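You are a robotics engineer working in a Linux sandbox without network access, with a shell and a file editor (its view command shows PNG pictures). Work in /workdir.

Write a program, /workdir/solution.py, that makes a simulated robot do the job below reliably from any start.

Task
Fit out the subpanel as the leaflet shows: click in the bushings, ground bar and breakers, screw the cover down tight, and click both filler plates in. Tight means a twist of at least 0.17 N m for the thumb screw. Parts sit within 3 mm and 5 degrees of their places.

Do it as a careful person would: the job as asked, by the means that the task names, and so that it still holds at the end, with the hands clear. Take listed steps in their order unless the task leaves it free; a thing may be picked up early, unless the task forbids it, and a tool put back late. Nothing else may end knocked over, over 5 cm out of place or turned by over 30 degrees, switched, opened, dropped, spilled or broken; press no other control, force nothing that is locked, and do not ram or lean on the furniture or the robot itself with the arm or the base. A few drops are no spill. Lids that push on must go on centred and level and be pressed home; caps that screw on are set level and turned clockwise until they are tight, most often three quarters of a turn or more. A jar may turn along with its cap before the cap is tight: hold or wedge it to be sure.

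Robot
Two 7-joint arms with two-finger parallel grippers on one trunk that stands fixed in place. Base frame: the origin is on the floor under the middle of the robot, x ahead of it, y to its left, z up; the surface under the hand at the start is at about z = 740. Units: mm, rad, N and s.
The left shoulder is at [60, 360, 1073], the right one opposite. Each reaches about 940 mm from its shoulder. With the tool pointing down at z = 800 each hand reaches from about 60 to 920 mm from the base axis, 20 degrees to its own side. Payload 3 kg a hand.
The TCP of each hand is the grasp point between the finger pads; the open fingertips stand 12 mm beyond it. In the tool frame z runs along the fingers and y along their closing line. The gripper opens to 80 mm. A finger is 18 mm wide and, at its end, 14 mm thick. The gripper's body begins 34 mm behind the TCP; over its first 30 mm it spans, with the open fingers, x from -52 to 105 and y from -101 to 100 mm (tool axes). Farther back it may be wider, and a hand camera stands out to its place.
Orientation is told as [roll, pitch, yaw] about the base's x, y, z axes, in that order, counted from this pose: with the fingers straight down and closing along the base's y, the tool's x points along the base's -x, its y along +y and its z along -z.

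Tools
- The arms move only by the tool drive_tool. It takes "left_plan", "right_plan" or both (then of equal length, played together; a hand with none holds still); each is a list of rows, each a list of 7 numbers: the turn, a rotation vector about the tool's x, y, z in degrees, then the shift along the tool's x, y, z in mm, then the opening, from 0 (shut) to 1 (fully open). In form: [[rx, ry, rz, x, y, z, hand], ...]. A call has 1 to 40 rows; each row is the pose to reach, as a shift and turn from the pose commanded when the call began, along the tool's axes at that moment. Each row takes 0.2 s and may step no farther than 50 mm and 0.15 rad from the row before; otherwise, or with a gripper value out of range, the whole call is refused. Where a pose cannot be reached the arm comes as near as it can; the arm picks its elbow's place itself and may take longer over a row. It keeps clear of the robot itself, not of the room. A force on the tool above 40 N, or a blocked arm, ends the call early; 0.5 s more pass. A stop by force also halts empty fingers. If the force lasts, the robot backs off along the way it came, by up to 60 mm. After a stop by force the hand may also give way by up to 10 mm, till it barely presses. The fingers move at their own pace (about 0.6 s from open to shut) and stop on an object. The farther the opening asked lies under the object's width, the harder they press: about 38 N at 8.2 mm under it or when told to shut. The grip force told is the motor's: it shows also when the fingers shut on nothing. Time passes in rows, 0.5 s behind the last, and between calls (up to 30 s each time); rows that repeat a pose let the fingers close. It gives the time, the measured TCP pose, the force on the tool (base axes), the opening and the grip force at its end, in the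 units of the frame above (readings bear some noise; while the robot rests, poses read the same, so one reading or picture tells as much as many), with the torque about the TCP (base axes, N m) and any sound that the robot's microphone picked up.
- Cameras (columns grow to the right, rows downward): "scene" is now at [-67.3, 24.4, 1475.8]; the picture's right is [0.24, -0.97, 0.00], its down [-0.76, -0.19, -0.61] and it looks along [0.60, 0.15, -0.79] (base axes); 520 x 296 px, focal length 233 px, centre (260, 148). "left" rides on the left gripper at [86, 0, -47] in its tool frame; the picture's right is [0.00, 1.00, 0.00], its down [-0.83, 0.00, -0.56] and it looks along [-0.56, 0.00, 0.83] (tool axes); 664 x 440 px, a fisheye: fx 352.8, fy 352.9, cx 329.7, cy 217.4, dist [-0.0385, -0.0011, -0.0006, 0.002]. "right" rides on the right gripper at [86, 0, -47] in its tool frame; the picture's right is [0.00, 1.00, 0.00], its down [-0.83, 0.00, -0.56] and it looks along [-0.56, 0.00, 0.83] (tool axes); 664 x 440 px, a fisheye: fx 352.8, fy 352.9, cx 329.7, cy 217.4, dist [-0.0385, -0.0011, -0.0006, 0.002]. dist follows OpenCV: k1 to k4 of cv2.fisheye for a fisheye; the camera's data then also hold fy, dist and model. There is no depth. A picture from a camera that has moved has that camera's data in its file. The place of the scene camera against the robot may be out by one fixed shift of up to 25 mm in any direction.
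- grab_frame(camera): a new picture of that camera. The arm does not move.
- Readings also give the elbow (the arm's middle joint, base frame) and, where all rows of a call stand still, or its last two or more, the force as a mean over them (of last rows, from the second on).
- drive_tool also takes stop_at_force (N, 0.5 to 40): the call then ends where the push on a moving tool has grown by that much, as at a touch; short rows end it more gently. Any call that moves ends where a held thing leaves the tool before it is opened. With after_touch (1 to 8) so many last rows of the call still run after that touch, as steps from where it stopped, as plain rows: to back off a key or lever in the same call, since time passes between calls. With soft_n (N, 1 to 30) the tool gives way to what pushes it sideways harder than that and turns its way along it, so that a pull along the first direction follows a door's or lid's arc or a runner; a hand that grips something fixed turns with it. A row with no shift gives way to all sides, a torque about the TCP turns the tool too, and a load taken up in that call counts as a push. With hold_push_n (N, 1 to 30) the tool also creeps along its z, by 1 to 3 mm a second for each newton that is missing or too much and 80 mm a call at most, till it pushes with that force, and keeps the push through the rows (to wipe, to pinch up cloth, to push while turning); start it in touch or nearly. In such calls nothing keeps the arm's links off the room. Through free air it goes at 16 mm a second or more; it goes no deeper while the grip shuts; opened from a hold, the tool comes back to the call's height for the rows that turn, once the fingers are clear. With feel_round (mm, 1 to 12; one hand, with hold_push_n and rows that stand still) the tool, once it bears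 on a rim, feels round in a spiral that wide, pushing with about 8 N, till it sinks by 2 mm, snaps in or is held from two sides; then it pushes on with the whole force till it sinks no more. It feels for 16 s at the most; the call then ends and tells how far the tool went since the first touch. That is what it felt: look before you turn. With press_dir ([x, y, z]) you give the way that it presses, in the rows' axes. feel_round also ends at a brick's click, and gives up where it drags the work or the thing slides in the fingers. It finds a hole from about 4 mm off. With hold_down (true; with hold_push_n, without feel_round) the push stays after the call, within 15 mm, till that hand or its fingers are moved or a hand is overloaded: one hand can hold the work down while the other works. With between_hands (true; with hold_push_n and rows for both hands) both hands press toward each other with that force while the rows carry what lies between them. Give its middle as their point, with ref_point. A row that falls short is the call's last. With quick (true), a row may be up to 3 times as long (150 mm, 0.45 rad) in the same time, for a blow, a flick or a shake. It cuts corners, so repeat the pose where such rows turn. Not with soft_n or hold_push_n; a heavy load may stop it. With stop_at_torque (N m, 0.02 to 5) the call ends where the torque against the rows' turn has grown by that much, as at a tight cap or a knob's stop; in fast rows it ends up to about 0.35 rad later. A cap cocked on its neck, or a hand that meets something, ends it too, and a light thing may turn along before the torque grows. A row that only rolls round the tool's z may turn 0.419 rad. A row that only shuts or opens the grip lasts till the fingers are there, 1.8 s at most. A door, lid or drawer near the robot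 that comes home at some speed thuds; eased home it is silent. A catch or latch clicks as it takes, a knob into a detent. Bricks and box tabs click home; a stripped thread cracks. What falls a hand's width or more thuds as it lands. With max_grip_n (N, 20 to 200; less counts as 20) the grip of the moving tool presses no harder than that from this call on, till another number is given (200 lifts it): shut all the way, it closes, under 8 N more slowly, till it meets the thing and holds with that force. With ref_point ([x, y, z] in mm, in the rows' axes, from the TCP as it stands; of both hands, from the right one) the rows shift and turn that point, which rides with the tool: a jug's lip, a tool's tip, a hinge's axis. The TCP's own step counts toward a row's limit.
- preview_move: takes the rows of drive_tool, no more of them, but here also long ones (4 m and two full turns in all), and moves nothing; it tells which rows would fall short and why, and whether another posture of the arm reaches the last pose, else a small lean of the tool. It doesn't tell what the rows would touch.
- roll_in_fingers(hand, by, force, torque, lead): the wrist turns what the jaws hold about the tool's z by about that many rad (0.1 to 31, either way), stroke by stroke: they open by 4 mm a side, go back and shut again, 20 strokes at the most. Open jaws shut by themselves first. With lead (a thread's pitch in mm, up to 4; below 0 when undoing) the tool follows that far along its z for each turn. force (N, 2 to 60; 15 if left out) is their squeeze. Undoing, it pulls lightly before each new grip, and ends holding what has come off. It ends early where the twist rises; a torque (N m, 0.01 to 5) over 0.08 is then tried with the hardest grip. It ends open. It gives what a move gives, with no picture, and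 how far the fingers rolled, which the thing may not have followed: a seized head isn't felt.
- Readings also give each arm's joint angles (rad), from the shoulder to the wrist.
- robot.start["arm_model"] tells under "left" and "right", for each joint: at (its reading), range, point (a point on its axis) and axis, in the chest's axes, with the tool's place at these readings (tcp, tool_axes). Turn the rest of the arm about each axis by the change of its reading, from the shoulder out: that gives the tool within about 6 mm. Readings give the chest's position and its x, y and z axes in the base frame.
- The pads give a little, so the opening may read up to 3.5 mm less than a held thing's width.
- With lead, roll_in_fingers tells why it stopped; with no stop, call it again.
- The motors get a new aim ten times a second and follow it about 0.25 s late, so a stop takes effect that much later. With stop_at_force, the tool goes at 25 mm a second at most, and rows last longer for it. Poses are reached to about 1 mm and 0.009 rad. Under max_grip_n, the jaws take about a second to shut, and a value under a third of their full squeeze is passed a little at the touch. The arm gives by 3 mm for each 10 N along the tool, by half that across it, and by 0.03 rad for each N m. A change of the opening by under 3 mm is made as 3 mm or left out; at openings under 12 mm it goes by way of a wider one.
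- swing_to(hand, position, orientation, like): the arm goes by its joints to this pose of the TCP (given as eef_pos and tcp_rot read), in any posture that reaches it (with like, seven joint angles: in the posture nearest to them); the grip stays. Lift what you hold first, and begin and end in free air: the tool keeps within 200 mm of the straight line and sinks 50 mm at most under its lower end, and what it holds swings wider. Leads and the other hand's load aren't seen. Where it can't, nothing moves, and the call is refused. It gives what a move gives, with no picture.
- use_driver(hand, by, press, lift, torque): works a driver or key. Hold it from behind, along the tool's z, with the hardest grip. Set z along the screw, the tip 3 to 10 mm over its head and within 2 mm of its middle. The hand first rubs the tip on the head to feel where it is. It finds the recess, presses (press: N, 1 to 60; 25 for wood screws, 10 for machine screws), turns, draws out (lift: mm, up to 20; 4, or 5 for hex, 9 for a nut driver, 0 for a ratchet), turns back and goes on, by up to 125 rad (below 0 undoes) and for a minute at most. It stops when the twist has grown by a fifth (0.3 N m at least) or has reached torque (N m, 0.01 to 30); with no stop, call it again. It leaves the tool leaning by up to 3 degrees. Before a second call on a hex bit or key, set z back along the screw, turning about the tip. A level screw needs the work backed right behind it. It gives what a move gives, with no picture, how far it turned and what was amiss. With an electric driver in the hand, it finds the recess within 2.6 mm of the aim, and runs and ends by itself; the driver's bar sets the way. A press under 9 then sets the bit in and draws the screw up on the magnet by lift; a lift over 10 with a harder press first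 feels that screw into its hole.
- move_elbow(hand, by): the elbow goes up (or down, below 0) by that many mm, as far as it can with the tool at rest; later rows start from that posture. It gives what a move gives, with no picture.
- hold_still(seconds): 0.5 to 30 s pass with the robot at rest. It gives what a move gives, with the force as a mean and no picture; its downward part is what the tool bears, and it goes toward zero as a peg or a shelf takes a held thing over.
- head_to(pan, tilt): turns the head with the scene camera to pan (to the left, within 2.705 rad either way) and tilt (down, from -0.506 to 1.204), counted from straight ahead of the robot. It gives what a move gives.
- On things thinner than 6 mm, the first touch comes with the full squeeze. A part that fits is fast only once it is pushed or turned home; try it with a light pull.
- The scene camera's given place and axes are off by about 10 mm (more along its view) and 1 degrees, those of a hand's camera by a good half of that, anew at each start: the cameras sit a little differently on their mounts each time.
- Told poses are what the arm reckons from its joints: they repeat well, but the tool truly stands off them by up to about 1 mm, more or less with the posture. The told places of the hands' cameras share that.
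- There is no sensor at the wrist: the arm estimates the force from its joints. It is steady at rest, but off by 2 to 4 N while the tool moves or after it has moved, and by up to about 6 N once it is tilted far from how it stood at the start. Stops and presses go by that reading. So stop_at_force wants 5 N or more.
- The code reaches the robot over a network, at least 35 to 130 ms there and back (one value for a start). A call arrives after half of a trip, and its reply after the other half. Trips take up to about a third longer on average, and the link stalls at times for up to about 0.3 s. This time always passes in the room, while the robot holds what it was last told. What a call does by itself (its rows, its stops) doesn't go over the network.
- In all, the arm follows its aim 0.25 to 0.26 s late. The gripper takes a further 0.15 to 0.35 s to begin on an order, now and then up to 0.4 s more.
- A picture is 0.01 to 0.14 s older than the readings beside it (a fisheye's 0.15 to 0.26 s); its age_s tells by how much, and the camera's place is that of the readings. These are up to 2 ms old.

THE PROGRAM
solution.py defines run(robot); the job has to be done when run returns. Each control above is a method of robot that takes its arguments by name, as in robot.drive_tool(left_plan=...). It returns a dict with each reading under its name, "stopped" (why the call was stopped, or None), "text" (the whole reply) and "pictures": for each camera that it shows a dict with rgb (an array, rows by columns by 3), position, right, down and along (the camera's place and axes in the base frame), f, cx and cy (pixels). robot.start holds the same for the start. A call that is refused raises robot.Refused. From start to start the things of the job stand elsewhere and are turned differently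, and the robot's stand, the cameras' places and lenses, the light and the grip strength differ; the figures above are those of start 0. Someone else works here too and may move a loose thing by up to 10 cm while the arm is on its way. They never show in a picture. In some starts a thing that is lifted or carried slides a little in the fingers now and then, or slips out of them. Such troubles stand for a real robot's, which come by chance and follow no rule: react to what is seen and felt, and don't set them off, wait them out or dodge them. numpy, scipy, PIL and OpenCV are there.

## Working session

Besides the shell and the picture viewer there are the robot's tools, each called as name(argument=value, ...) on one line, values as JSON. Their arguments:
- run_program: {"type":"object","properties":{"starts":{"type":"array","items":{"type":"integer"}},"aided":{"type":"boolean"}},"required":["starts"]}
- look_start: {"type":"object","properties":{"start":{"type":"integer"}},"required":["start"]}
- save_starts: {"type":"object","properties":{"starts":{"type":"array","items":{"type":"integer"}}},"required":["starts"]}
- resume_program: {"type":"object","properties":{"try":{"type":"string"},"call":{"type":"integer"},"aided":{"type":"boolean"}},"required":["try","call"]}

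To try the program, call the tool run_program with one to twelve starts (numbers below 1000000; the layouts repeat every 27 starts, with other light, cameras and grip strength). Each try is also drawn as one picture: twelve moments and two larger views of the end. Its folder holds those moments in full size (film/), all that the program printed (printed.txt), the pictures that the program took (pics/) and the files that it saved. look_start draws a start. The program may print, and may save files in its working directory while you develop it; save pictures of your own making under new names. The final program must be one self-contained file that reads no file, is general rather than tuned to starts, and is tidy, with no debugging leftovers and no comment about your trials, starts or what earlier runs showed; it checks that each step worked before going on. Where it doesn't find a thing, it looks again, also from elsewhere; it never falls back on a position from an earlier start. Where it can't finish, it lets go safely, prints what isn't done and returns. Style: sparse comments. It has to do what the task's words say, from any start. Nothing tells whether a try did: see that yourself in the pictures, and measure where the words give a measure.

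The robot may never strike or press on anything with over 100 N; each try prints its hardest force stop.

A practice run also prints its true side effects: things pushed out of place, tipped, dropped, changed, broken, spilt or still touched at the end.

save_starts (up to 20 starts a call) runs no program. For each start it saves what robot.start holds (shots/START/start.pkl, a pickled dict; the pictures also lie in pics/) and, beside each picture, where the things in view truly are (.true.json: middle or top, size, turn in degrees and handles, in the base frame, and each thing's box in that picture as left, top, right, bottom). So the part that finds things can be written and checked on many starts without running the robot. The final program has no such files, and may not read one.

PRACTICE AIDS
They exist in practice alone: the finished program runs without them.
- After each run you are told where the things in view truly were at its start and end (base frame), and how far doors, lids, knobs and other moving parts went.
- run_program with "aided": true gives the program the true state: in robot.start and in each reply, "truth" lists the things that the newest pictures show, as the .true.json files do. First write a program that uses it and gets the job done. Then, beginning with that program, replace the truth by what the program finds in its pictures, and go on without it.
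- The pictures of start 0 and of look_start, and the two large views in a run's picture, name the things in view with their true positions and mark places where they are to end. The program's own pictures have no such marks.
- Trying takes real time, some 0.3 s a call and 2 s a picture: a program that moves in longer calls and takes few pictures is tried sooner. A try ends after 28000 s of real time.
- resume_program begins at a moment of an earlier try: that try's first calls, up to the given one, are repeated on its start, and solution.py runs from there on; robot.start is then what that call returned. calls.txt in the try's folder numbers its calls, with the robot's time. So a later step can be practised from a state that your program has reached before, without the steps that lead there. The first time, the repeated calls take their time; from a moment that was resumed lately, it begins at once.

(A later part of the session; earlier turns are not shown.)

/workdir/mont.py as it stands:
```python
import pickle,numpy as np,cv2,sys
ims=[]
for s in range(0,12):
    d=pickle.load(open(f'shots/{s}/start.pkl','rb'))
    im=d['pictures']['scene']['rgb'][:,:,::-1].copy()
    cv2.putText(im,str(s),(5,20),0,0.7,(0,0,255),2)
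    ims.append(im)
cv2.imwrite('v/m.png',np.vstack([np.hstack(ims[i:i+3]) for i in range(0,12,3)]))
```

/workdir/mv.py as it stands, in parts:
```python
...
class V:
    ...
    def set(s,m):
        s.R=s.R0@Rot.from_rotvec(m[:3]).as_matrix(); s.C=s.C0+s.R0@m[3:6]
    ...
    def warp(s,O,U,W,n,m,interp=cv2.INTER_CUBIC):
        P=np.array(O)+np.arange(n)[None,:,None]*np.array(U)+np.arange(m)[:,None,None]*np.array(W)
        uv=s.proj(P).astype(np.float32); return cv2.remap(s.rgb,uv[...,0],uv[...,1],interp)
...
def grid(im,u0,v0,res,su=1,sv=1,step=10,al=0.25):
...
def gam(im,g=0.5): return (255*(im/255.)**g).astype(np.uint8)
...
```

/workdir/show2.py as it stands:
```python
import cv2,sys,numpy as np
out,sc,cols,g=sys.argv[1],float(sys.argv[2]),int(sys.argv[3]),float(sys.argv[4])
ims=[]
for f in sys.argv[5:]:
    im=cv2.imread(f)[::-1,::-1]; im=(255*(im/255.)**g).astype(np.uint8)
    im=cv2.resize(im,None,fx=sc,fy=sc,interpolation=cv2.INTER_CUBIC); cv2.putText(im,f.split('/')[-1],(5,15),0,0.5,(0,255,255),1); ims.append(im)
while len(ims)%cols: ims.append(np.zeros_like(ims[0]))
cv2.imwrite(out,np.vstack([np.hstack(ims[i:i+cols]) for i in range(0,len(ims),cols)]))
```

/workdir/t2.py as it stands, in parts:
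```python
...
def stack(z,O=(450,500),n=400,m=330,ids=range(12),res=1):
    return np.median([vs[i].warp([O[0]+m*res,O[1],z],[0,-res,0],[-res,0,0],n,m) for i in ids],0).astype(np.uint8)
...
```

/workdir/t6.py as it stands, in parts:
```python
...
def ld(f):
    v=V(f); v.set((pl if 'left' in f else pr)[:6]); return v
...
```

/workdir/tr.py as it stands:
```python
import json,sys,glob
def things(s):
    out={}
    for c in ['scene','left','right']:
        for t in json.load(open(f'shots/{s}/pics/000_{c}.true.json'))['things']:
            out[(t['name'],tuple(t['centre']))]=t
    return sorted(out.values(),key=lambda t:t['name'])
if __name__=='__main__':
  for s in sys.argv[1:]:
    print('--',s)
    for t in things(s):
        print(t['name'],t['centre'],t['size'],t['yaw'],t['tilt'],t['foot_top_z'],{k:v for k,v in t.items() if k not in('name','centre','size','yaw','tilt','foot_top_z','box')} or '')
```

View /workdir/start0/pics/000_scene.png

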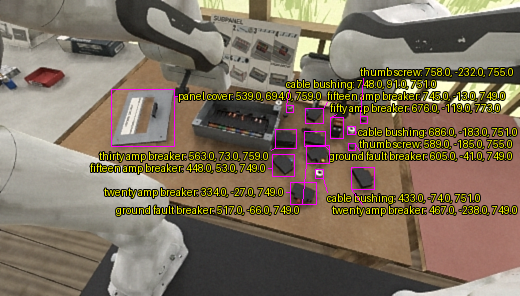

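```bash
cd /workdir; ls runs/014_start0 runs/014_start1 runs/005_start0; cat exp.py; cat t6.py; cat t9.py; python -c "
from tr import *
import collections
for s in range(27):
    c=collections.Counter(t['name'] for t in things(s)); print(s,sum(c.values()),[ (t['centre'],t['yaw']) for t in things(s) if 'panel'==t['name'][-5:] or 'subpanel' in t['name']], [ (t['centre'],t['yaw']) for t in things(s) if 'cover' in t['name']])
print(set(t['name'] for s in range(27) for t in things(s)))
"
```

```text
runs/005_start0:
calls.txt
film
film.png
p00_left.pkl
p00_left.png
p01_left.pkl
p01_left.png
p02_left.pkl
p02_left.png
p03_left.pkl
p03_left.png
p04_left.pkl
p04_left.png
p05_left.pkl
p05_left.png
p06_left.pkl
p06_left.png
p07_left.pkl
p07_left.png
p08_left.pkl
p08_left.png
p09_left.pkl
p09_left.png
p10_left.pkl
p10_left.png
p11_left.pkl
p11_left.png
p12_left.pkl
p12_left.png
p13_right.pkl
p13_right.png
p14_right.pkl
p14_right.png
p15_right.pkl
p15_right.png
pics
printed.txt
solution.py

runs/014_start0:
calls.txt
film
film.png
p00_left.pkl
p00_left.png
p01_left.pkl
p01_left.png
p02_left.pkl
p02_left.png
p03_left.pkl
p03_left.png
p04_left.pkl
p04_left.png
p05_left.pkl
p05_left.png
p06_left.pkl
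p06_left.png
p07_left.pkl
p07_left.png
p08_left.pkl
p08_left.png
p09_left.pkl
p09_left.png
p10_left.pkl
p10_left.png
pics
printed.txt
solution.py

runs/014_start1:
calls.txt
film
film.png
pics
printed.txt
solution.py
def run(robot):
    x=X(robot); D=np.radians; L='left'
    x.rep=lambda *a,**k:None
    if abs(robot.start['left_eef_pos'][0]-457.7)>1 or abs(robot.start['left_eef_pos'][1]-352.3)>1:
        t=time.time()
        for k in range(20): x.rel(L,[0,0,20*(-1)**k],hold=10)
        print('wall',t,time.time()); return
    def shot(p,r): x.go(L,p,r,hold=2); x.pic(L)
    x.go('right',[450,-400,1050],[0,0,0])
    x.go(L,[515,330,900],[0,0,-1.571])
    shot([515,320,825],[0,-0.3,-1.571]); shot([515,240,825],[0,-0.3,-1.571]); shot([515,280,815],[0,0.1,-1.571]); shot([540,280,830],[0,-0.3,-1.571])
    shot([590,380,830],[0,-0.4,-1.571]); shot([590,330,830],[0,0,-1.571])
    x.go(L,[590,300,900],[0,0,0]); shot([600,320,820],[0,0.3,0]); shot([600,240,820],[0,0.3,0])
    x.go(L,[590,300,900],[0,0,-1.571]); x.go(L,[540,280,900],[0,0,-2.4]); shot([520,300,830],[0,-0.3,-2.4])
    x.go(L,[540,280,900],[0,0,0]);x.go(L,[540,280,900],[0,0,1.571]); shot([515,240,825],[0,-0.3,1.571]); shot([515,320,825],[0,-0.3,1.571])
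    x.go(L,[540,280,950]);
    for p,r in (([500,280,950],[0,0,0]),([420,450,900],[0,0,0.3])):
      for like in (None,[-0.5,0.3,0.6,2.2,0,0.7,0.]):
        t=x.last['time']; r_=robot.swing_to(hand=L,position=p,orientation=r,**({'like':like} if like else {})); x.last=r_; x.sync(L)
        print('swing',r_['time']-t,r_['left_eef_pos'],r_['left_tcp_rot'],r_['left_joint angles'],r_['text'][-150:])
        for k in range(2):
            x.rel(L,[0,0,30*(-1)**k],n=3); print('   ',x.last['left_eef_pos'],x.last['left_joint angles'])
from mv import *
pl=pickle.load(open('cal0.pkl','rb'));pr=pickle.load(open('cal0r.pkl','rb'))
def ld(f):
    v=V(f); v.set((pl if 'left' in f else pr)[:6]); return v
def top(v,xy,z,half=50,res=0.25):
    n=int(2*half/res); return grid(gam(v.warp([xy[0]+half,xy[1]+half,z],[0,-res,0],[-res,0,0],n,n),0.6),xy[1]+half,xy[0]+half,res,-1,-1,10,0.15)
if __name__=='__main__':
    a=[top(ld('runs/005_start0/p14_right.pkl'),(650,10),752),top(ld('runs/005_start0/p13_right.pkl'),(650,10),752),top(ld('runs/005_start0/p15_right.pkl'),(650,10),752)]
    b=[top(ld('runs/005_start0/p06_left.pkl'),(720,250),752),top(ld('runs/006_start0/p17_left.pkl'),(720,250),752),top(ld('runs/006_start0/p17_left.pkl'),(730,415),750,60,0.3)]
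    cv2.imwrite('v/a.png',np.vstack([np.hstack(a),np.hstack(b)])[:,:,::-1])
from t6 import *
R0=np.diag([-1.,1,-1])
def rot(rpy): return Rot.from_euler('xyz',rpy).as_matrix()@R0
def side(f,h='right',ax=1,off=0,half=30,z0=-15,res=0.125):
    v=ld(f); t=v.p['tcp']; P=np.array(t[h+'_eef_pos']); R=rot(t[h+'_tcp_rot']); U=R[:,ax]; n=int(2*half/res)
    return grid(gam(v.warp(P-half*U+z0*R[:,2]+off*R[:,1-ax],U*res,R[:,2]*res,n,n),0.6),-half,z0,res,1,1,5,0.2)
if __name__=='__main__':
  cv2.imwrite('v/a.png',np.hstack([side('runs/008_start0/bush0_left.pkl'),side('runs/008_start0/screw0_left.pkl')])[:,:,::-1])
0 16 [] [([539.0, 694.0, 759.0], 22.0)]
1 16 [] [([562.0, 331.0, 759.0], -170.0)]
2 16 [] [([556.0, 416.0, 759.0], -170.0)]
3 16 [] [([545.0, 476.0, 759.0], -144.0)]
4 16 [] [([736.0, 412.0, 759.0], -175.0)]
5 16 [] [([549.0, 450.0, 759.0], 22.0)]
6 16 [] [([588.0, 469.0, 759.0], -34.0)]
7 16 [] [([671.0, 412.0, 759.0], -166.0)]
8 16 [] [([636.0, 511.0, 759.0], -66.0)]
9 16 [] [([484.0, 366.0, 759.0], -22.0)]
10 16 [] [([582.0, 415.0, 759.0], 104.0)]
11 16 [] [([527.0, 491.0, 759.0], -180.0)]
12 16 [] [([761.0, 423.0, 759.0], -176.0)]
13 16 [] [([626.0, 580.0, 759.0], 179.0)]
14 16 [] [([712.0, 410.0, 759.0], -95.0)]
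15 16 [] [([620.0, 460.0, 759.0], 109.0)]
16 16 [] [([597.0, 442.0, 759.0], 73.0)]
17 16 [] [([522.0, 422.0, 759.0], 153.0)]
18 16 [] [([593.0, 373.0, 759.0], -10.0)]
19 16 [] [([565.0, 431.0, 759.0], 138.0)]
20 16 [] [([516.0, 392.0, 759.0], 135.0)]
21 16 [] [([514.0, 544.0, 759.0], -154.0)]
22 16 [] [([611.0, 397.0, 759.0], -171.0)]
23 16 [] [([620.0, 487.0, 759.0], -109.0)]
24 16 [] [([510.0, 492.0, 759.0], 143.0)]
25 16 [] [([456.0, 501.0, 759.0], 124.0)]
26 16 [] [([480.0, 478.0, 759.0], -130.0)]
{'thumb screw', 'twenty amp breaker', 'fifteen amp breaker', 'cable bushing', 'thirty amp breaker', 'ground fault breaker', 'panel cover', 'fifty amp breaker', 'ground bar'}
```

```bash
cd /workdir; python show2.py v/a.png 0.75 3 0.6 runs/014_start0/p0[0-8]_left.png; python - <<'E'
import cv2,numpy as np
ims=[cv2.imread(f'shots/{s}/pics/000_scene.png') for s in (1,2,3,4,7,12,13,14,25)]
cv2.imwrite('v/b.png',np.vstack([np.hstack(ims[i:i+3]) for i in (0,3,6)]))
E
```

```text
(no output)
```

View /workdir/v/a.png

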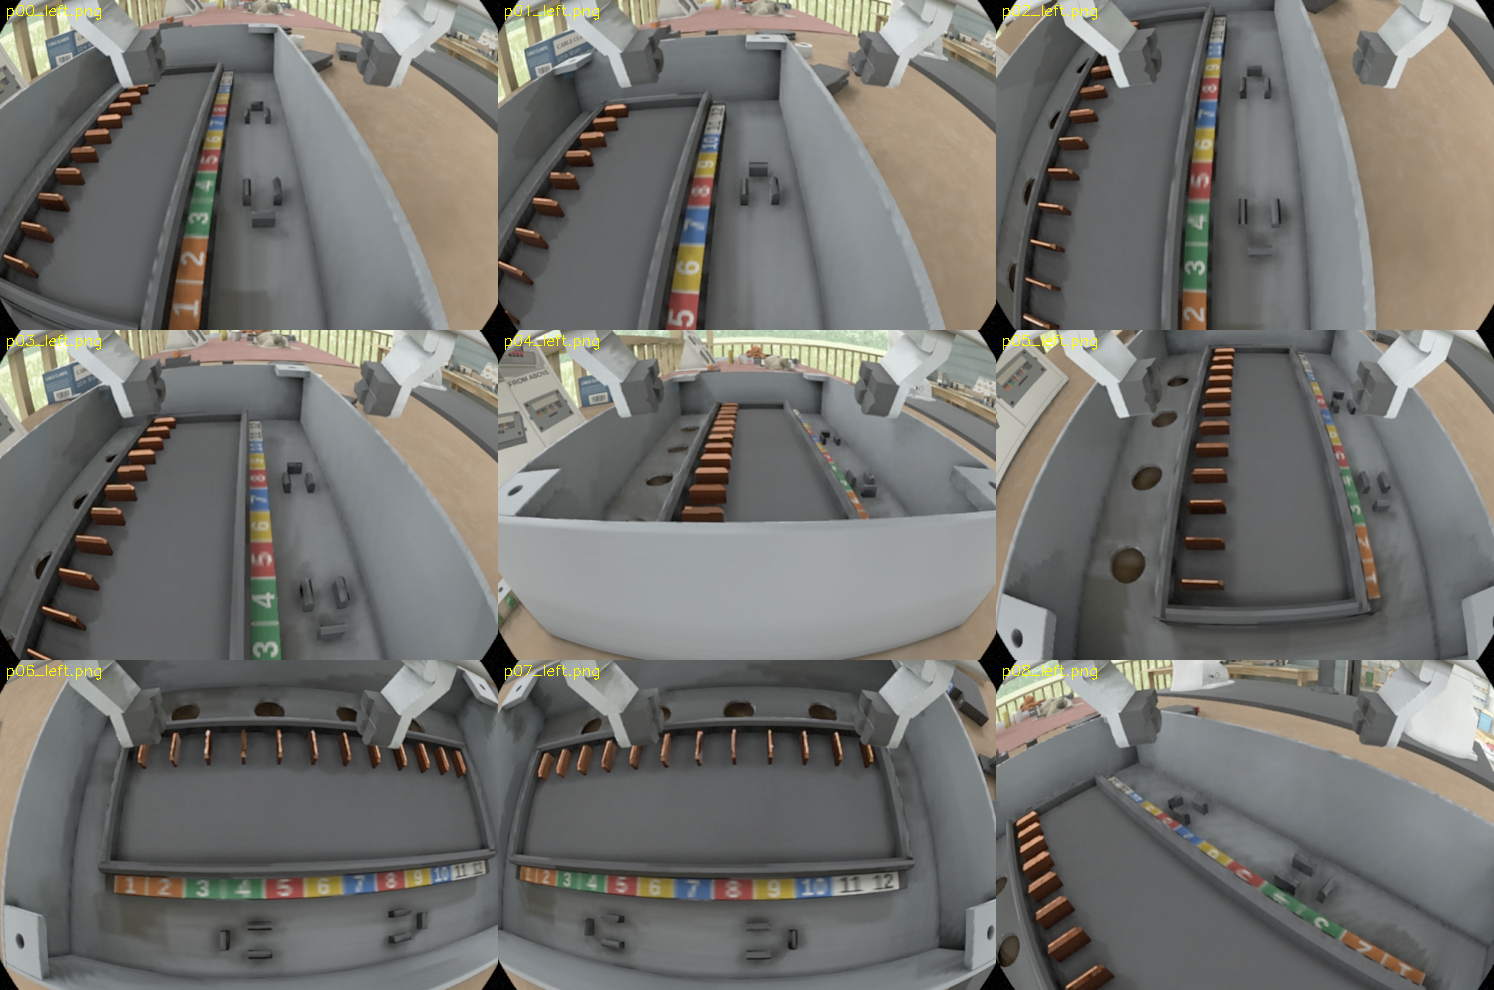

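View /workdir/v/b.png

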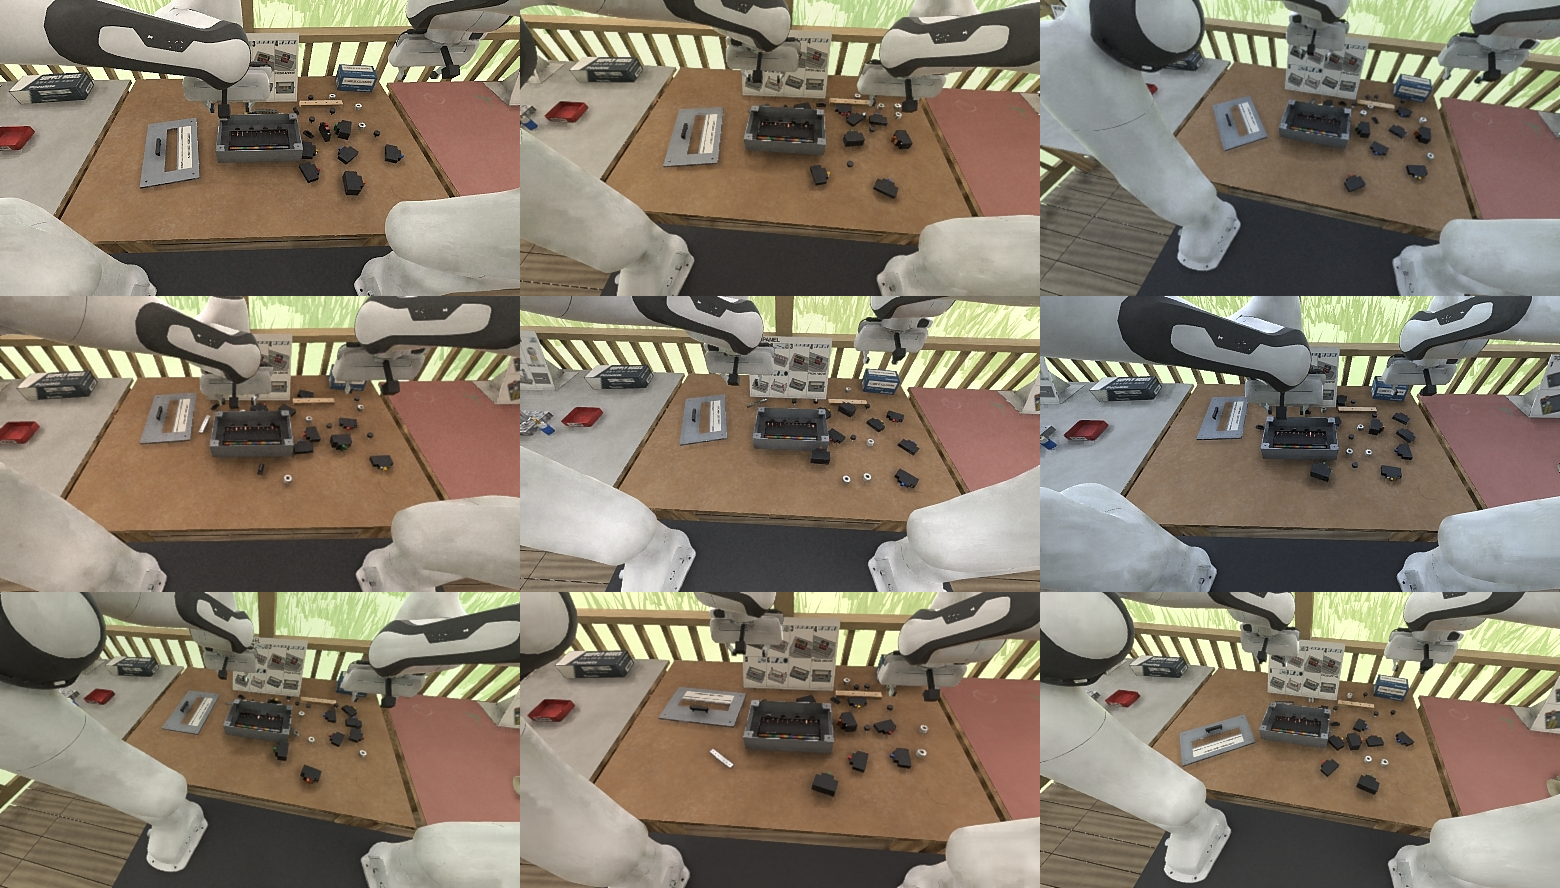

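```bash
cd /workdir; cat > t11.py <<'E'
from t6 import *
b=pickle.load(open('box0.pkl','rb')); print(b)
c,ex,ey=b; c=np.r_[c[:2],740]; ex=np.r_[ex[:2],0]; ey=np.r_[ey[:2],0]; ez=np.array([0,0,1.])
def sec(f,x,res=0.1):
    v=ld(f); n=int(60/res); m=int(40/res)
    return grid(gam(v.warp(c+x*ex-105*ey+40*ez,ey*res,-ez*res,n,m),0.6),-105,40,res,1,-1,5,0.15)
r='runs/014_start0/'
a=[sec(r+'p00_left.pkl',-45),sec(r+'p01_left.pkl',35),sec(r+'p09_left.pkl',45),sec(r+'p10_left.pkl',-35)]
cv2.imwrite('v/a.png',np.vstack([np.hstack(a[:2]),np.hstack(a[2:])])[:,:,::-1])
def tp(f,h,res=0.125):
    v=ld(f); n=int(150/res); m=int(45/res)
    return grid(gam(v.warp(c-75*ex-55*ey+h*ez,ex*res,-ey*res,n,m),0.6),-75,-55,res,1,-1,5,0.15)
cv2.imwrite('v/b.png',np.vstack([tp(r+'p06_left.pkl',19),tp(r+'p07_left.pkl',19),tp(r+'p02_left.pkl',19)])[:,:,::-1])
E
python t11.py
```

```text
(array([589.52, 280.12, 740.1 ]), array([-0., -1.,  0.]), array([ 1., -0.,  0.]))
```

View /workdir/v/a.png

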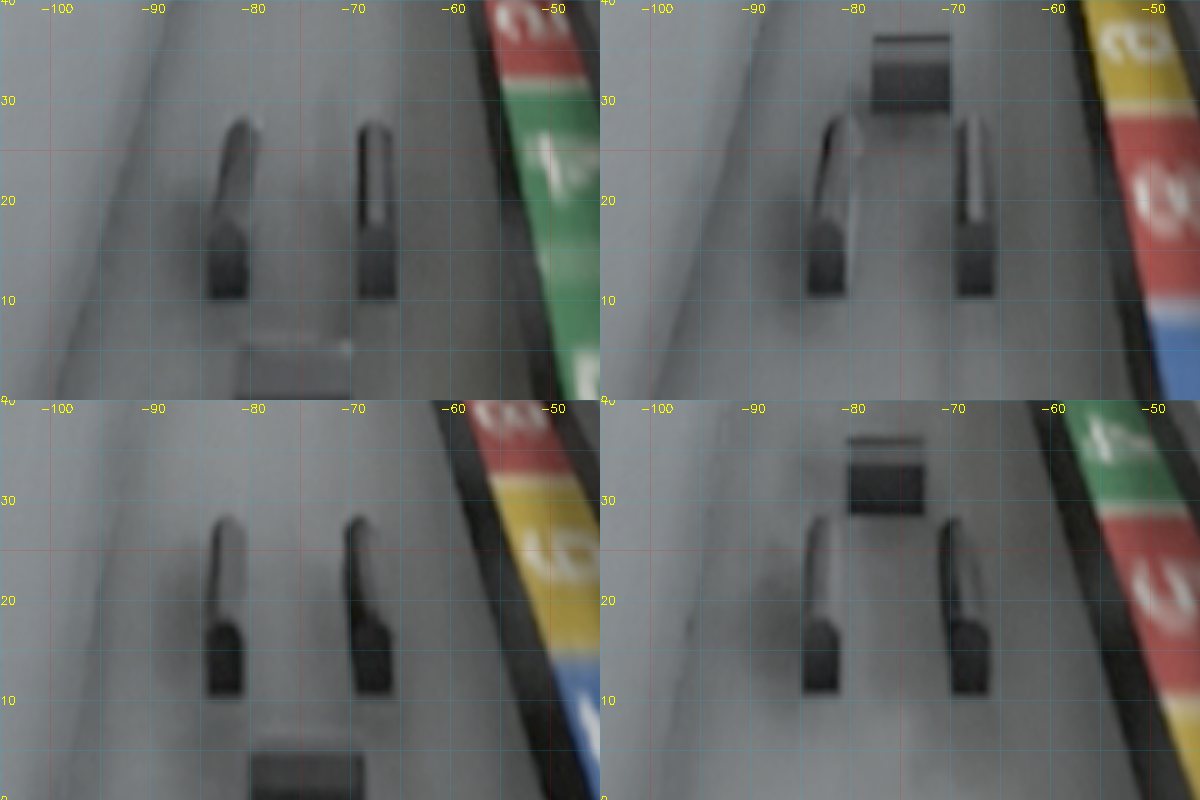

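View /workdir/v/b.png

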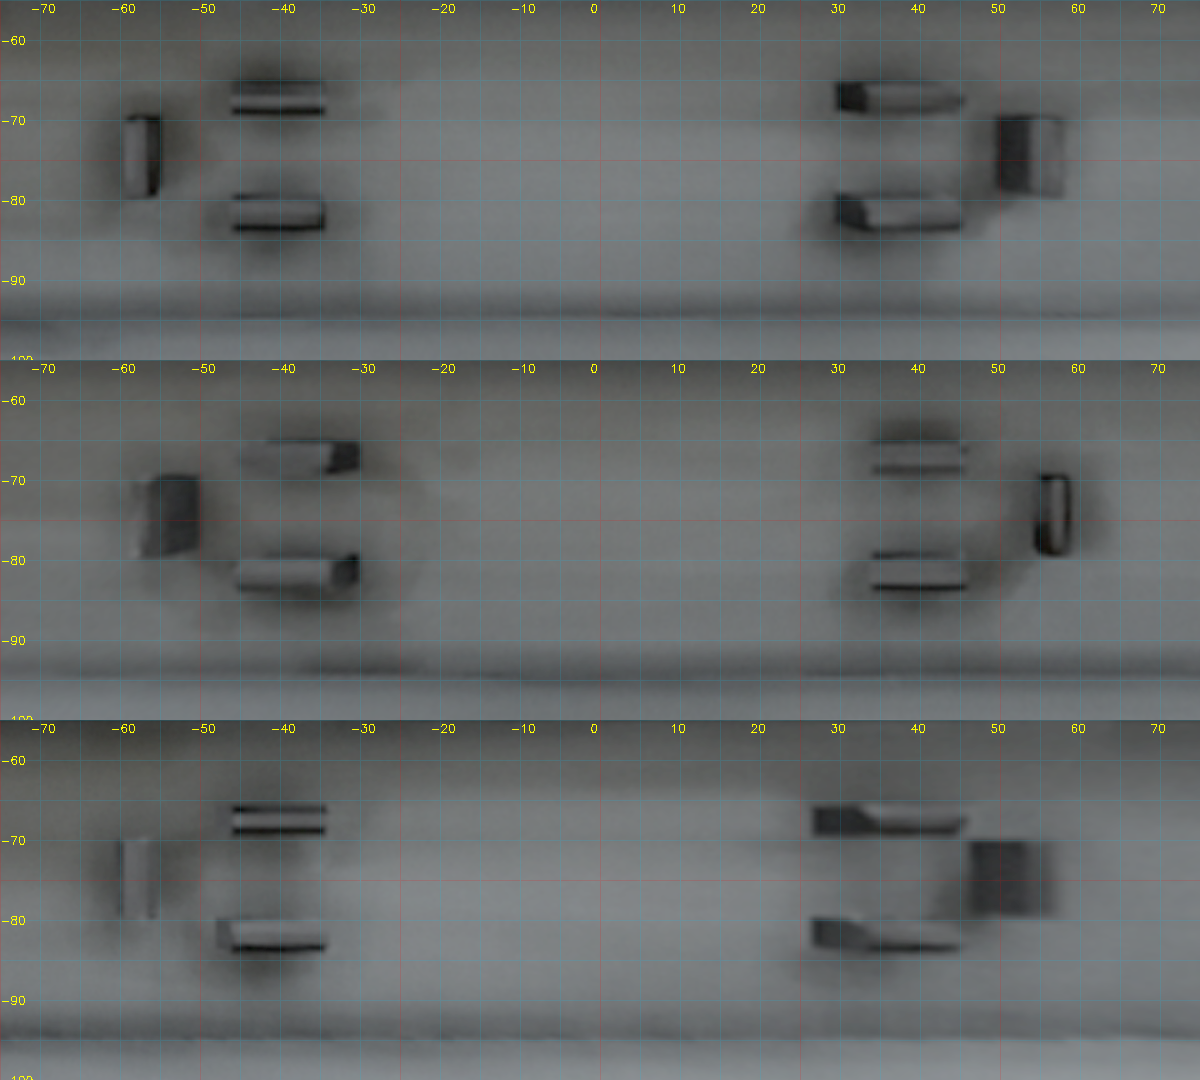

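```bash
cd /workdir; python - <<'E'
import pickle,numpy as np
from tr import *
s=pickle.load(open('shots/0/start.pkl','rb'))
print([k for k in s]); 
for h in ('left','right'):
    m=s['arm_model'][h]; print(h,{k:v for k,v in m.items() if k!='joints'})
    for j in m['joints']: print('  ',j)
print(s['text'][:1500])
for k in range(0,27,3):
    s=pickle.load(open(f'shots/{k}/start.pkl','rb')); print(k,s['left_eef_pos'],s['right_eef_pos'],s['chest position'],s['head pan, tilt'],s['pictures']['scene']['rgb'].shape,s['pictures']['scene']['f'],s['pictures']['left']['f'], min(t['foot_top_z'][0] for t in things(k)))
P=np.array([t['centre'] for k in range(27) for t in things(k) if 'cover' not in t['name']])
dl=np.hypot(P[:,0]-60,P[:,1]-360);dr=np.hypot(P[:,0]-60,P[:,1]+360)
print(P.min(0),P.max(0),np.percentile(np.minimum(dl,dr),[50,80,90,95,99,100]))
E
```

```text
['stopped', 'text', 'time', 'left_eef_pos', 'left_tcp_rot', 'left_wrist_force', 'left_wrist_torque', 'left_finger_gap', 'left_grip_force', 'left_joint angles', 'left_elbow', 'right_eef_pos', 'right_tcp_rot', 'right_wrist_force', 'right_wrist_torque', 'right_finger_gap', 'right_grip_force', 'right_joint angles', 'right_elbow', 'chest position', 'chest axes', 'head pan, tilt', 'pictures', 'arm_model']
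left {'at': [0.0288, -0.36669, -0.00925, 2.64243, -0.00349, 0.86568, 0.02548], 'range': [[-2.86234, 2.86234], [-1.72788, 1.72788], [-2.86234, 2.86234], [0.10472, 3.03687], [-2.86234, 2.86234], [-0.57596, 3.12414], [-3.64774, 2.07694]], 'point': [[60.0, 360.0, 0.0], [60.0, 360.0, 0.0], [-53.2, 363.3, 295.0], [23.8, 361.8, 324.6], [369.6, 354.2, 138.6], [369.6, 354.2, 138.6], [457.6, 352.2, 31.6]], 'axis': [[0.0, 0.0, -1.0], [0.0288, 0.9996, 0.0], [0.3584, -0.0103, -0.9335], [0.0202, 0.9998, -0.0033], [-0.7615, 0.0175, 0.6479], [0.0225, 0.9997, -0.0006], [-0.0002, 0.0006, 1.0]], 'slides': [False, False, False, False, False, False, False], 'tcp': [457.6, 352.1, -68.4], 'tool_axes': [[-1.0, -0.0029, -0.0002], [-0.0029, 1.0, -0.0006], [0.0002, -0.0006, -1.0]]}Traceback (most recent call last):
  File "<stdin>", line 7, in <module>
KeyError: 'joints'
```

```bash
cd /workdir; python - <<'E'
import pickle,numpy as np
from tr import *
s=pickle.load(open('shots/0/start.pkl','rb'))
print(s['arm_model']['right'])
for k in range(0,27,3):
    s=pickle.load(open(f'shots/{k}/start.pkl','rb')); print(k,s['left_eef_pos'],s['right_eef_pos'],s['chest position'],s['head pan, tilt'],s['pictures']['scene']['f'],s['pictures']['left']['f'], min(t['foot_top_z'][0] for t in things(k)))
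P=np.array([t['centre'] for k in range(27) for t in things(k) if 'cover' not in t['name']])
dl=np.hypot(P[:,0]-60,P[:,1]-360);dr=np.hypot(P[:,0]-60,P[:,1]+360)
print(P.min(0),P.max(0),np.percentile(np.minimum(dl,dr),[50,80,90,95,99,100]))
E
cat runs/014_start0/calls.txt | tail -12; tail -8 runs/014_start0/printed.txt | cut -c1-300
```

```text
{'at': [0.56636, -0.24976, 0.15987, 2.29633, 0.04451, 1.09258, 0.70075], 'range': [[-2.86234, 2.86234], [-1.72788, 1.72788], [-2.86234, 2.86234], [0.10472, 3.03687], [-2.86234, 2.86234], [-0.57596, 3.12414], [-3.64774, 2.07694]], 'point': [[60.0, -360.0, 0.0], [60.0, -360.0, 0.0], [-5.9, -401.9, 306.2], [53.6, -348.5, 326.3], [340.8, -101.4, 222.7], [340.8, -101.4, 222.7], [408.0, -44.6, 115.7]], 'axis': [[0.0, 0.0, 1.0], [-0.5366, 0.8439, 0.0], [-0.2086, -0.1326, 0.969], [-0.6599, 0.7504, -0.0394], [0.6785, 0.5725, -0.4603], [-0.6449, 0.7643, 0.0001], [-0.0002, 0.0, -1.0]], 'slides': [False, False, False, False, False, False, False], 'tcp': [408.0, -44.6, 15.7], 'tool_axes': [[-1.0, -0.0001, 0.0002], [-0.0001, 1.0, 0.0], [-0.0002, 0.0, -1.0]]}
0 [457.7, 352.3, 1004.5] [407.9, -44.5, 1088.7] [0.2, 0.0, 1073.1] [0.246, 0.909] 232.7 352.8 740.0
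3 [618.5, 116.5, 1095.0] [571.5, -371.0, 1112.0] [-0.0, -0.2, 1073.0] [0.187, 0.939] 188.5 352.8 740.0
6 [607.6, 251.6, 1024.9] [615.1, -272.8, 1053.1] [-0.0, -0.0, 1073.0] [0.18, 0.888] 185.4 352.8 740.0
9 [592.8, 133.4, 1079.1] [511.0, -296.9, 1048.5] [0.1, -0.1, 1072.8] [0.016, 0.888] 230.3 352.8 740.0
12 [405.2, 66.4, 1081.0] [540.3, -333.2, 1057.9] [0.0, -0.1, 1073.0] [0.005, 0.859] 205.5 352.8 740.0
15 [573.1, 138.1, 1077.8] [478.4, -232.0, 1017.8] [0.1, -0.0, 1073.1] [0.159, 0.935] 189.5 352.8 740.0
18 [674.6, 117.2, 1039.4] [530.4, -348.6, 1018.5] [0.1, 0.1, 1073.1] [0.033, 0.913] 196.6 352.8 740.0
21 [493.8, 203.9, 1107.7] [657.9, -224.7, 1067.1] [-0.0, 0.1, 1073.2] [0.236, 0.92] 214.3 352.8 735.0
24 [538.2, 203.8, 1050.0] [546.1, -245.6, 1031.3] [-0.0, 0.0, 1073.2] [0.161, 0.857] 179.6 352.8 740.0
[ 304. -551.  745.] [933. 415. 773.] [620.51994327 747.67383168 794.88948901 818.85870968 868.38224263
 887.82036471]
31 45.6 s swing_to
32 46.8 s drive_tool
33 48.0 s drive_tool
34 49.7 s swing_to
35 50.9 s drive_tool
36 52.1 s drive_tool
37 53.5 s swing_to
38 54.7 s drive_tool
39 55.9 s drive_tool
40 58.1 s swing_to
41 59.3 s drive_tool
42 60.5 s drive_tool
    [420.2, 449.7, 930.2] [-0.29, -0.286, 0.049, 2.801, 0.024, 0.623, 0.033]
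    [420.1, 449.6, 900.2] [-0.29, -0.195, 0.051, 2.815, 0.021, 0.518, 0.037]
swing 2.200000000000003 [420.1, 449.6, 899.4] [-0.005, -0.005, 0.302] [-1.093, -0.298, 0.939, 2.798, 0.466, 0.567, -0.274] 8.0, -405.1, 1388.9]
chest position: [0.2, 0.0, 1073.1]
chest axes: [[1.0, 0.0, 0.0], [0.0, 1.0, 0.0], [0.0, 0.0, 1.0]]
head pan, tilt: [0.246, 0.909]
    [420.1, 449.7, 930.8] [-1.028, -0.41, 0.86, 2.779, 0.499, 0.696, -0.304]
    [420.0, 450.3, 899.9] [-1.079, -0.293, 0.92, 2.798, 0.452, 0.565, -0.265]
```

```bash
cd /workdir; python - <<'E'
import pickle,numpy as np
from tr import *
for k in range(27):
  for t in things(k):
    P=t['centre'];d=min(np.hypot(P[0]-60,P[1]-360),np.hypot(P[0]-60,P[1]+360))
    if d>805 or t['foot_top_z'][0]<738: print(k,t['name'],P,round(d),t['tilt'],t['yaw'],t['foot_top_z'])
E
python - <<'E'
import cv2,numpy as np
ims=[cv2.resize(cv2.imread(f'/workdir/shots/{s}/pics/000_{c}.png')[::-1,::-1],None,fx=.75,fy=.75) for s in (4,7,21) for c in ('left','right')]
cv2.imwrite('/workdir/v/b.png',np.vstack([np.hstack(ims[i:i+2]) for i in (0,2,4)]))
E
```

```text
1 cable bushing [866.0, -382.0, 751.0] 806 0 -173.0 [740.0, 763.0]
2 cable bushing [864.0, -310.0, 751.0] 806 0 -44.0 [740.0, 763.0]
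2 thumb screw [878.0, -392.0, 755.0] 819 0 -170.0 [740.0, 770.0]
3 thumb screw [874.0, -368.0, 755.0] 814 0 -85.0 [740.0, 770.0]
4 fifteen amp breaker [868.0, -236.0, 749.0] 817 90 -26.0 [740.0, 758.0]
5 thumb screw [895.0, -149.0, 755.0] 861 0 79.0 [740.0, 770.0]
6 cable bushing [878.0, -384.0, 751.0] 818 0 -66.0 [740.0, 763.0]
6 fifteen amp breaker [883.0, -265.0, 749.0] 828 90 -136.0 [740.0, 758.0]
6 twenty amp breaker [919.0, -146.0, 773.0] 885 0 -179.0 [740.0, 806.0]
7 cable bushing [928.0, -339.0, 751.0] 868 0 -97.0 [740.0, 763.0]
7 thumb screw [799.0, -35.0, 755.0] 807 0 -49.0 [740.0, 770.0]
8 cable bushing [904.0, -162.0, 751.0] 867 0 54.0 [740.0, 763.0]
9 thumb screw [817.0, -49.0, 755.0] 818 0 -69.0 [740.0, 770.0]
11 thumb screw [925.0, -160.0, 755.0] 888 0 -50.0 [740.0, 770.0]
12 ground fault breaker [909.0, -189.0, 749.0] 866 90 90.0 [740.0, 758.0]
12 thumb screw [878.0, -255.0, 755.0] 825 0 -30.0 [740.0, 770.0]
14 cable bushing [913.0, -227.0, 751.0] 863 0 -68.0 [740.0, 763.0]
14 cable bushing [877.0, -416.0, 751.0] 819 0 59.0 [740.0, 763.0]
14 thumb screw [861.0, -264.0, 755.0] 807 0 149.0 [740.0, 770.0]
15 cable bushing [873.0, -211.0, 751.0] 827 0 -48.0 [740.0, 763.0]
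16 twenty amp breaker [893.0, -269.0, 749.0] 838 90 -168.0 [740.0, 758.0]
17 thumb screw [859.0, -215.0, 755.0] 812 0 -35.0 [740.0, 770.0]
19 cable bushing [933.0, -247.0, 751.0] 880 0 172.0 [740.0, 763.0]
19 thumb screw [906.0, -342.0, 755.0] 846 0 -11.0 [740.0, 770.0]
20 cable bushing [898.0, -396.0, 751.0] 839 0 -10.0 [740.0, 763.0]
20 thumb screw [911.0, -290.0, 755.0] 854 180 82.0 [740.0, 770.0]
21 thumb screw [891.0, -77.0, 752.0] 878 90 -84.0 [735.0, 770.0]
22 cable bushing [876.0, -405.0, 751.0] 817 0 22.0 [740.0, 763.0]
22 fifteen amp breaker [891.0, -250.0, 749.0] 838 90 9.0 [740.0, 758.0]
23 cable bushing [872.0, -239.0, 751.0] 821 0 69.0 [740.0, 763.0]
25 cable bushing [817.0, 86.0, 751.0] 805 0 151.0 [740.0, 763.0]
25 cable bushing [899.0, -136.0, 751.0] 868 0 -30.0 [740.0, 763.0]
25 thumb screw [914.0, -226.0, 755.0] 864 0 -68.0 [740.0, 770.0]
26 cable bushing [854.0, -182.0, 751.0] 814 0 -40.0 [740.0, 763.0]
26 ground fault breaker [808.0, 38.0, 749.0] 814 90 -160.0 [740.0, 758.0]
```

```bash
mkdir -p /workdir/src /workdir/old; cd /workdir; mv t[0-9].py t1[01].py mont.py old/ ; cp old/t6.py old/t9.py . ; cat > src/a_core.py <<'E'
"""Fits out a subpanel: bushings, ground bar, breakers, cover, thumb screws and filler plates."""
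import itertools

import cv2
import numpy as np
from scipy import ndimage
from scipy.optimize import least_squares
from scipy.spatial import ConvexHull
from scipy.spatial.transform import Rotation

X, Y, Z = np.eye(3)
DOWN = np.diag([-1.0, 1.0, -1.0])
DEG = np.pi / 180
TABLE_Z = 740.0


class Trouble(Exception):
    """A step went wrong in a way that a new look and a new plan may mend."""


# ---------------------------------------------------------------- poses

def unit(v):
    v = np.asarray(v, float)
    return v / (np.linalg.norm(v, axis=-1, keepdims=True) + 1e-12)


def pose(R=None, p=(0, 0, 0)):
    T = np.eye(4)
    if R is not None:
        T[:3, :3] = R
    T[:3, 3] = p
    return T


def shift(*p):
    return pose(None, p if len(p) == 3 else p[0])


def turn(axis, angle=1.0):
    return pose(Rotation.from_rotvec(np.asarray(axis, float) * angle).as_matrix())


def twist(v):
    return pose(Rotation.from_rotvec(v[:3]).as_matrix(), v[3:])


def about(point, T):
    return shift(point) @ T @ shift(-np.asarray(point))


def inv(T):
    return np.linalg.inv(T)


def apply(T, points):
    return np.asarray(points, float) @ np.swapaxes(T[..., :3, :3], -1, -2) + (
        T[..., None, :3, 3] if T.ndim > 2 else T[:3, 3])


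def rotvec(T):
    return Rotation.from_matrix(T[..., :3, :3]).as_rotvec()


def apart(A, B):
    """Distance and angle between two poses."""
    return np.linalg.norm(A[:3, 3] - B[:3, 3]), np.linalg.norm(rotvec(inv(A) @ B))


def raised(T, height):
    return shift(0, 0, height) @ T


# ---------------------------------------------------------------- arm kinematics

class Kinematics:
    def __init__(self, model, chest):
        self.at = np.array(model["at"])
        self.low, self.high = np.array(model["range"]).T
        self.points = apply(chest, model["point"])
        self.axes = unit(np.array(model["axis"]) @ chest[:3, :3].T)
        self.tool = chest @ pose(Rotation.from_matrix(np.array(model["tool_axes"]).T).as_matrix(), model["tcp"])
        self.cross = np.cross(np.eye(3), self.axes[:, None])
        self.sense = np.sign(self.axes[0, 2])

    def forward(self, q):
        """Tool poses, joint points and joint axes for a batch of postures."""
        n = len(q)
        R, p = np.tile(np.eye(3), (n, 1, 1)), np.zeros((n, 3))
        points, axes = np.zeros((n, 7, 3)), np.zeros((n, 7, 3))
        for j, K in enumerate(self.cross):
            points[:, j], axes[:, j] = R @ self.points[j] + p, R @ self.axes[j]
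            a = (q[:, j] - self.at[j])[:, None, None]
            R = R @ (np.eye(3) + np.sin(a) * K + (1 - np.cos(a)) * (K @ K))
            p = points[:, j] - R @ self.points[j]
        T = np.tile(np.eye(4), (n, 1, 1))
        T[:, :3, :3], T[:, :3, 3] = R @ self.tool[:3, :3], R @ self.tool[:3, 3] + p
        return T, points, axes

    def refine(self, goals, q, steps=25, roll_freely=False):
        """Damped least squares from the given postures. Returns the postures and which reach their goal."""
        q = q.copy()
        low, high = self.low + 0.12, self.high - 0.12
        low[3] = 0.50
        for step in range(steps + 1):
            T, points, axes = self.forward(q)
            error = np.c_[(goals[:, :3, 3] - T[:, :3, 3]) / 300,
                          rotvec(goals[:, :3, :3] @ T[:, :3, :3].transpose(0, 2, 1))]
            size = np.linalg.norm(error, axis=1)
            if step == steps or size.max() < 1e-3:
                break
            J = np.concatenate([np.cross(axes, T[:, None, :3, 3] - points) / 300, axes], axis=2)
            free = np.clip(np.minimum(q - low, high - q) / 0.25, 0.04, 1) * [1, 1, 0.3, 1, 1, 1, 1]
            JW = J * free[:, :, None]
            damping = (1e-4 + 0.05 * size ** 2)[:, None, None] * np.eye(6)
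            move = (JW @ np.linalg.solve(J.transpose(0, 2, 1) @ JW + damping, error[:, :, None]))[:, :, 0]
            q += move * np.minimum(1, 0.5 / (np.abs(move).max(1, keepdims=True) + 1e-9))
            if roll_freely:
                q[:, :6] = np.clip(q[:, :6], low[:6], high[:6])
            else:
                q = np.clip(q, low, high)
        if roll_freely:
            middle = (low[6] + high[6]) / 2
            q[:, 6] = (q[:, 6] - middle + np.pi) % (2 * np.pi) - np.pi + middle
        return q, (size < 4e-3) & (q[:, 6] >= low[6]) & (q[:, 6] <= high[6])

    def solve(self, goals):
        """Elbow-up postures for a batch of tool poses, and which of them were found."""
        goals = np.asarray(goals).reshape(-1, 4, 4)
        best, found = np.tile(self.at, (len(goals), 1)), np.zeros(len(goals), bool)
        flange = goals[:, :3, 3] - 207 * goals[:, :3, 2] - self.points[0]
        near = np.linalg.norm(flange, axis=1) < 812
        for swivel, wrist in ((0, 0), (0.8, 0.8), (-0.8, -0.8), (0.4, -1.5), (-0.4, 1.5)):
            todo = np.flatnonzero(near & ~found)
            if not len(todo):
                break
            q = np.tile([0, 0.3, swivel, 1.9, wrist, 0.9, 0.0], (len(todo), 1))
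            q[:, 0] = self.sense * np.arctan2(flange[todo, 1], flange[todo, 0]) - 0.6 * swivel
            T, _, axes = self.forward(q)
            want, have = goals[todo, :3, 0], T[:, :3, 0]
            q[:, 6] = np.arctan2((np.cross(have, want) * axes[:, 6]).sum(1), (have * want).sum(1))
            q, ok = self.refine(goals[todo], q, roll_freely=True)
            ok &= (self.forward(q)[1][:, 3, 2] > self.points[0, 2] - 130) & (np.abs(q[:, 2]) < 1.9)
            best[todo[ok]], found[todo[ok]] = q[ok], True
        return best, found

    def balls(self, q):
        """Spheres that cover the forearm and wrist, as centres (n, k, 3) and radii (k)."""
        T, points, axes = self.forward(q)
        elbow, wrist, side = points[:, 3], points[:, 5], axes[:, 5]
        flange = T[:, :3, 3] - 207 * T[:, :3, 2]
        centres = [elbow, 0.7 * elbow + 0.3 * wrist, 0.35 * elbow + 0.65 * wrist, wrist + 50 * side,
                   wrist - 50 * side, flange, flange + 60 * T[:, :3, 2]]
        return np.stack(centres, axis=1), np.array([100, 85, 95, 62, 62, 60, 52.0])


# ---------------------------------------------------------------- cameras

CAMERA = pose(Rotation.from_matrix([[0, -0.8272, -0.562], [1, 0, 0], [0, -0.562, 0.8272]]).as_matrix(), (86, 0, -47))


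class View:
    """A hand camera's fisheye picture with its place."""

    def __init__(self, picture, tool, gap, mount):
        self.rgb = np.asarray(picture["rgb"])
        axes = Rotation.from_matrix(np.c_[picture["right"], picture["down"], picture["along"]])
        self.told = pose(axes.as_matrix(), picture["position"])
        self.focal = np.array([picture["f"], picture["fy"]])
        self.centre = np.array([picture["cx"], picture["cy"]])
        self.dist = np.array(picture["dist"])
        self.tool, self.gap = tool, gap
        self.mount(mount)

    def mount(self, correction):
        self.T = self.told @ twist(correction)
        self.eye = self.T[:3, 3]

    def local(self, points):
        return (points - self.eye) @ self.T[:3, :3]

    def stretch(self, angle):
        k, a2 = self.dist, angle * angle
        return 1 + a2 * (k[0] + a2 * (k[1] + a2 * (k[2] + a2 * k[3])))

    def project(self, points):
        q = self.local(points)
        r = np.hypot(q[..., 0], q[..., 1]) + 1e-9
        angle = np.minimum(np.arctan2(r, q[..., 2]), 1.6)
        return q[..., :2] * (angle * self.stretch(angle) / r)[..., None] * self.focal + self.centre

    def rays(self, pixels):
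        d = (pixels - self.centre) / self.focal
        angle = seen = np.hypot(d[..., 0], d[..., 1]) + 1e-9
        for _ in range(6):
            angle = seen / self.stretch(angle)
        return np.dstack([d * (np.sin(angle) / seen)[..., None], np.cos(angle)[..., None]])[0] @ self.T[:3, :3].T
E
cat > /tmp/k.py <<'E'
import sys,pickle,time; sys.path.insert(0,'/workdir/src')
from a_core import *
np.set_printoptions(precision=2,suppress=True,linewidth=160)
s=pickle.load(open('/workdir/shots/0/start.pkl','rb'))
for h in ('left','right'):
    K=Kinematics(s['arm_model'][h],pose(np.array(s['chest axes']).T,s['chest position']))
    if h=='left': print(K.forward(np.array([[-1.093, -0.298, 0.939, 2.798, 0.466, 0.567, -0.274]]))[0][0])
    sg=1 if h=='left' else -1
    G=np.array([shift(x,sg*y,760)@turn(Z,a)@turn(Y,t)@pose(DOWN) for x,y in((400,0),(600,0),(750,100),(900,200)) for t in (0,-0.5,-0.8,-1.3) for a in np.arange(12)*30*DEG])
    t=time.time(); q,ok=K.solve(G); print(time.time()-t); print(ok.reshape(16,12).astype(int)); print(q[:12])
E
python /tmp/k.py
```

```text
[[ -0.95  -0.3    0.01 420.31]
 [ -0.3    0.95  -0.   449.51]
 [ -0.01  -0.01  -1.   899.64]
 [  0.     0.     0.     1.  ]]
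0.06748604774475098
[[1 1 1 1 1 1 1 1 1 1 1 1]
 [1 0 1 1 1 1 1 1 1 1 1 1]
 [1 0 1 1 1 1 1 1 1 1 1 1]
 [1 1 1 1 1 1 1 1 1 1 1 1]
 [1 1 1 1 1 1 1 1 1 1 1 1]
 [1 1 1 1 1 1 1 1 1 1 1 1]
 [1 0 0 0 0 0 1 1 1 1 1 1]
 [1 0 0 0 0 0 0 0 1 1 1 0]
 [1 1 1 1 0 1 1 1 1 1 1 1]
 [1 1 1 1 0 0 0 0 1 1 1 1]
 [1 1 0 0 0 0 0 0 1 1 1 1]
 [0 0 0 0 0 0 0 0 0 1 1 0]
 [0 0 0 0 0 0 0 0 0 0 0 0]
 [1 1 0 0 0 0 0 0 0 0 0 1]
 [1 1 0 0 0 0 0 0 0 0 1 1]
 [0 0 0 0 0 0 0 0 0 0 1 1]]
[[ 0.81  0.49  0.    2.37 -0.    0.28  0.81]
 [ 0.81  0.49  0.    2.37 -0.    0.28  1.34]
 [ 0.81  0.49 -0.    2.37  0.    0.28  1.86]
 [ 0.24  0.57  0.47  2.33 -0.71  0.38 -3.39]
 [ 0.81  0.49 -0.    2.37  0.    0.28 -3.37]
 [ 0.81  0.49  0.    2.37 -0.    0.28 -2.85]
 [ 0.81  0.49  0.    2.37 -0.    0.28 -2.33]
 [ 0.81  0.49  0.    2.37 -0.    0.28 -1.8 ]
 [ 0.81  0.49  0.    2.37  0.    0.28 -1.28]
 [ 0.81  0.49 -0.    2.37  0.    0.28 -0.76]
 [ 0.81  0.49 -0.    2.37  0.    0.28 -0.23]
 [ 0.81  0.49  0.    2.37 -0.    0.28  0.29]]
0.06082773208618164
[[1 1 1 1 1 1 1 1 1 1 1 1]
 [1 1 1 1 1 1 1 1 1 1 1 0]
 [1 1 1 1 1 1 1 1 1 1 1 0]
 [1 1 1 1 1 1 1 1 1 1 1 1]
 [1 1 1 1 1 1 1 1 1 1 1 1]
 [1 1 1 1 1 1 1 1 1 1 1 1]
 [1 1 1 1 1 1 1 0 0 0 0 0]
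 [1 0 1 1 1 0 0 0 0 0 0 0]
 [1 1 1 1 1 1 1 1 0 1 1 1]
 [1 1 1 1 1 0 0 0 0 1 1 1]
 [1 1 1 1 1 0 0 0 0 0 0 1]
 [0 0 1 1 0 0 0 0 0 0 0 0]
 [0 0 0 0 0 0 0 0 0 0 0 0]
 [1 1 0 0 0 0 0 0 0 0 0 1]
 [1 1 1 0 0 0 0 0 0 0 0 1]
 [0 1 1 0 0 0 0 0 0 0 0 0]]
[[ 0.81  0.49  0.    2.37 -0.    0.28  0.81]
 [ 0.81  0.49  0.    2.37 -0.    0.28  0.29]
 [ 0.81  0.49 -0.    2.37  0.    0.28 -0.23]
 [ 0.81  0.49 -0.    2.37  0.    0.28 -0.76]
 [ 0.81  0.49 -0.    2.37  0.    0.28 -1.28]
 [ 0.81  0.49  0.    2.37 -0.    0.28 -1.8 ]
 [ 0.81  0.49  0.    2.37 -0.    0.28 -2.33]
 [ 0.81  0.49  0.    2.37 -0.    0.28 -2.85]
 [ 0.81  0.49 -0.    2.37  0.    0.28 -3.37]
 [ 0.24  0.57  0.47  2.33 -0.71  0.38 -3.39]
 [ 0.81  0.49 -0.    2.37  0.    0.28  1.86]
 [ 0.81  0.49  0.    2.37 -0.    0.28  1.34]]
```

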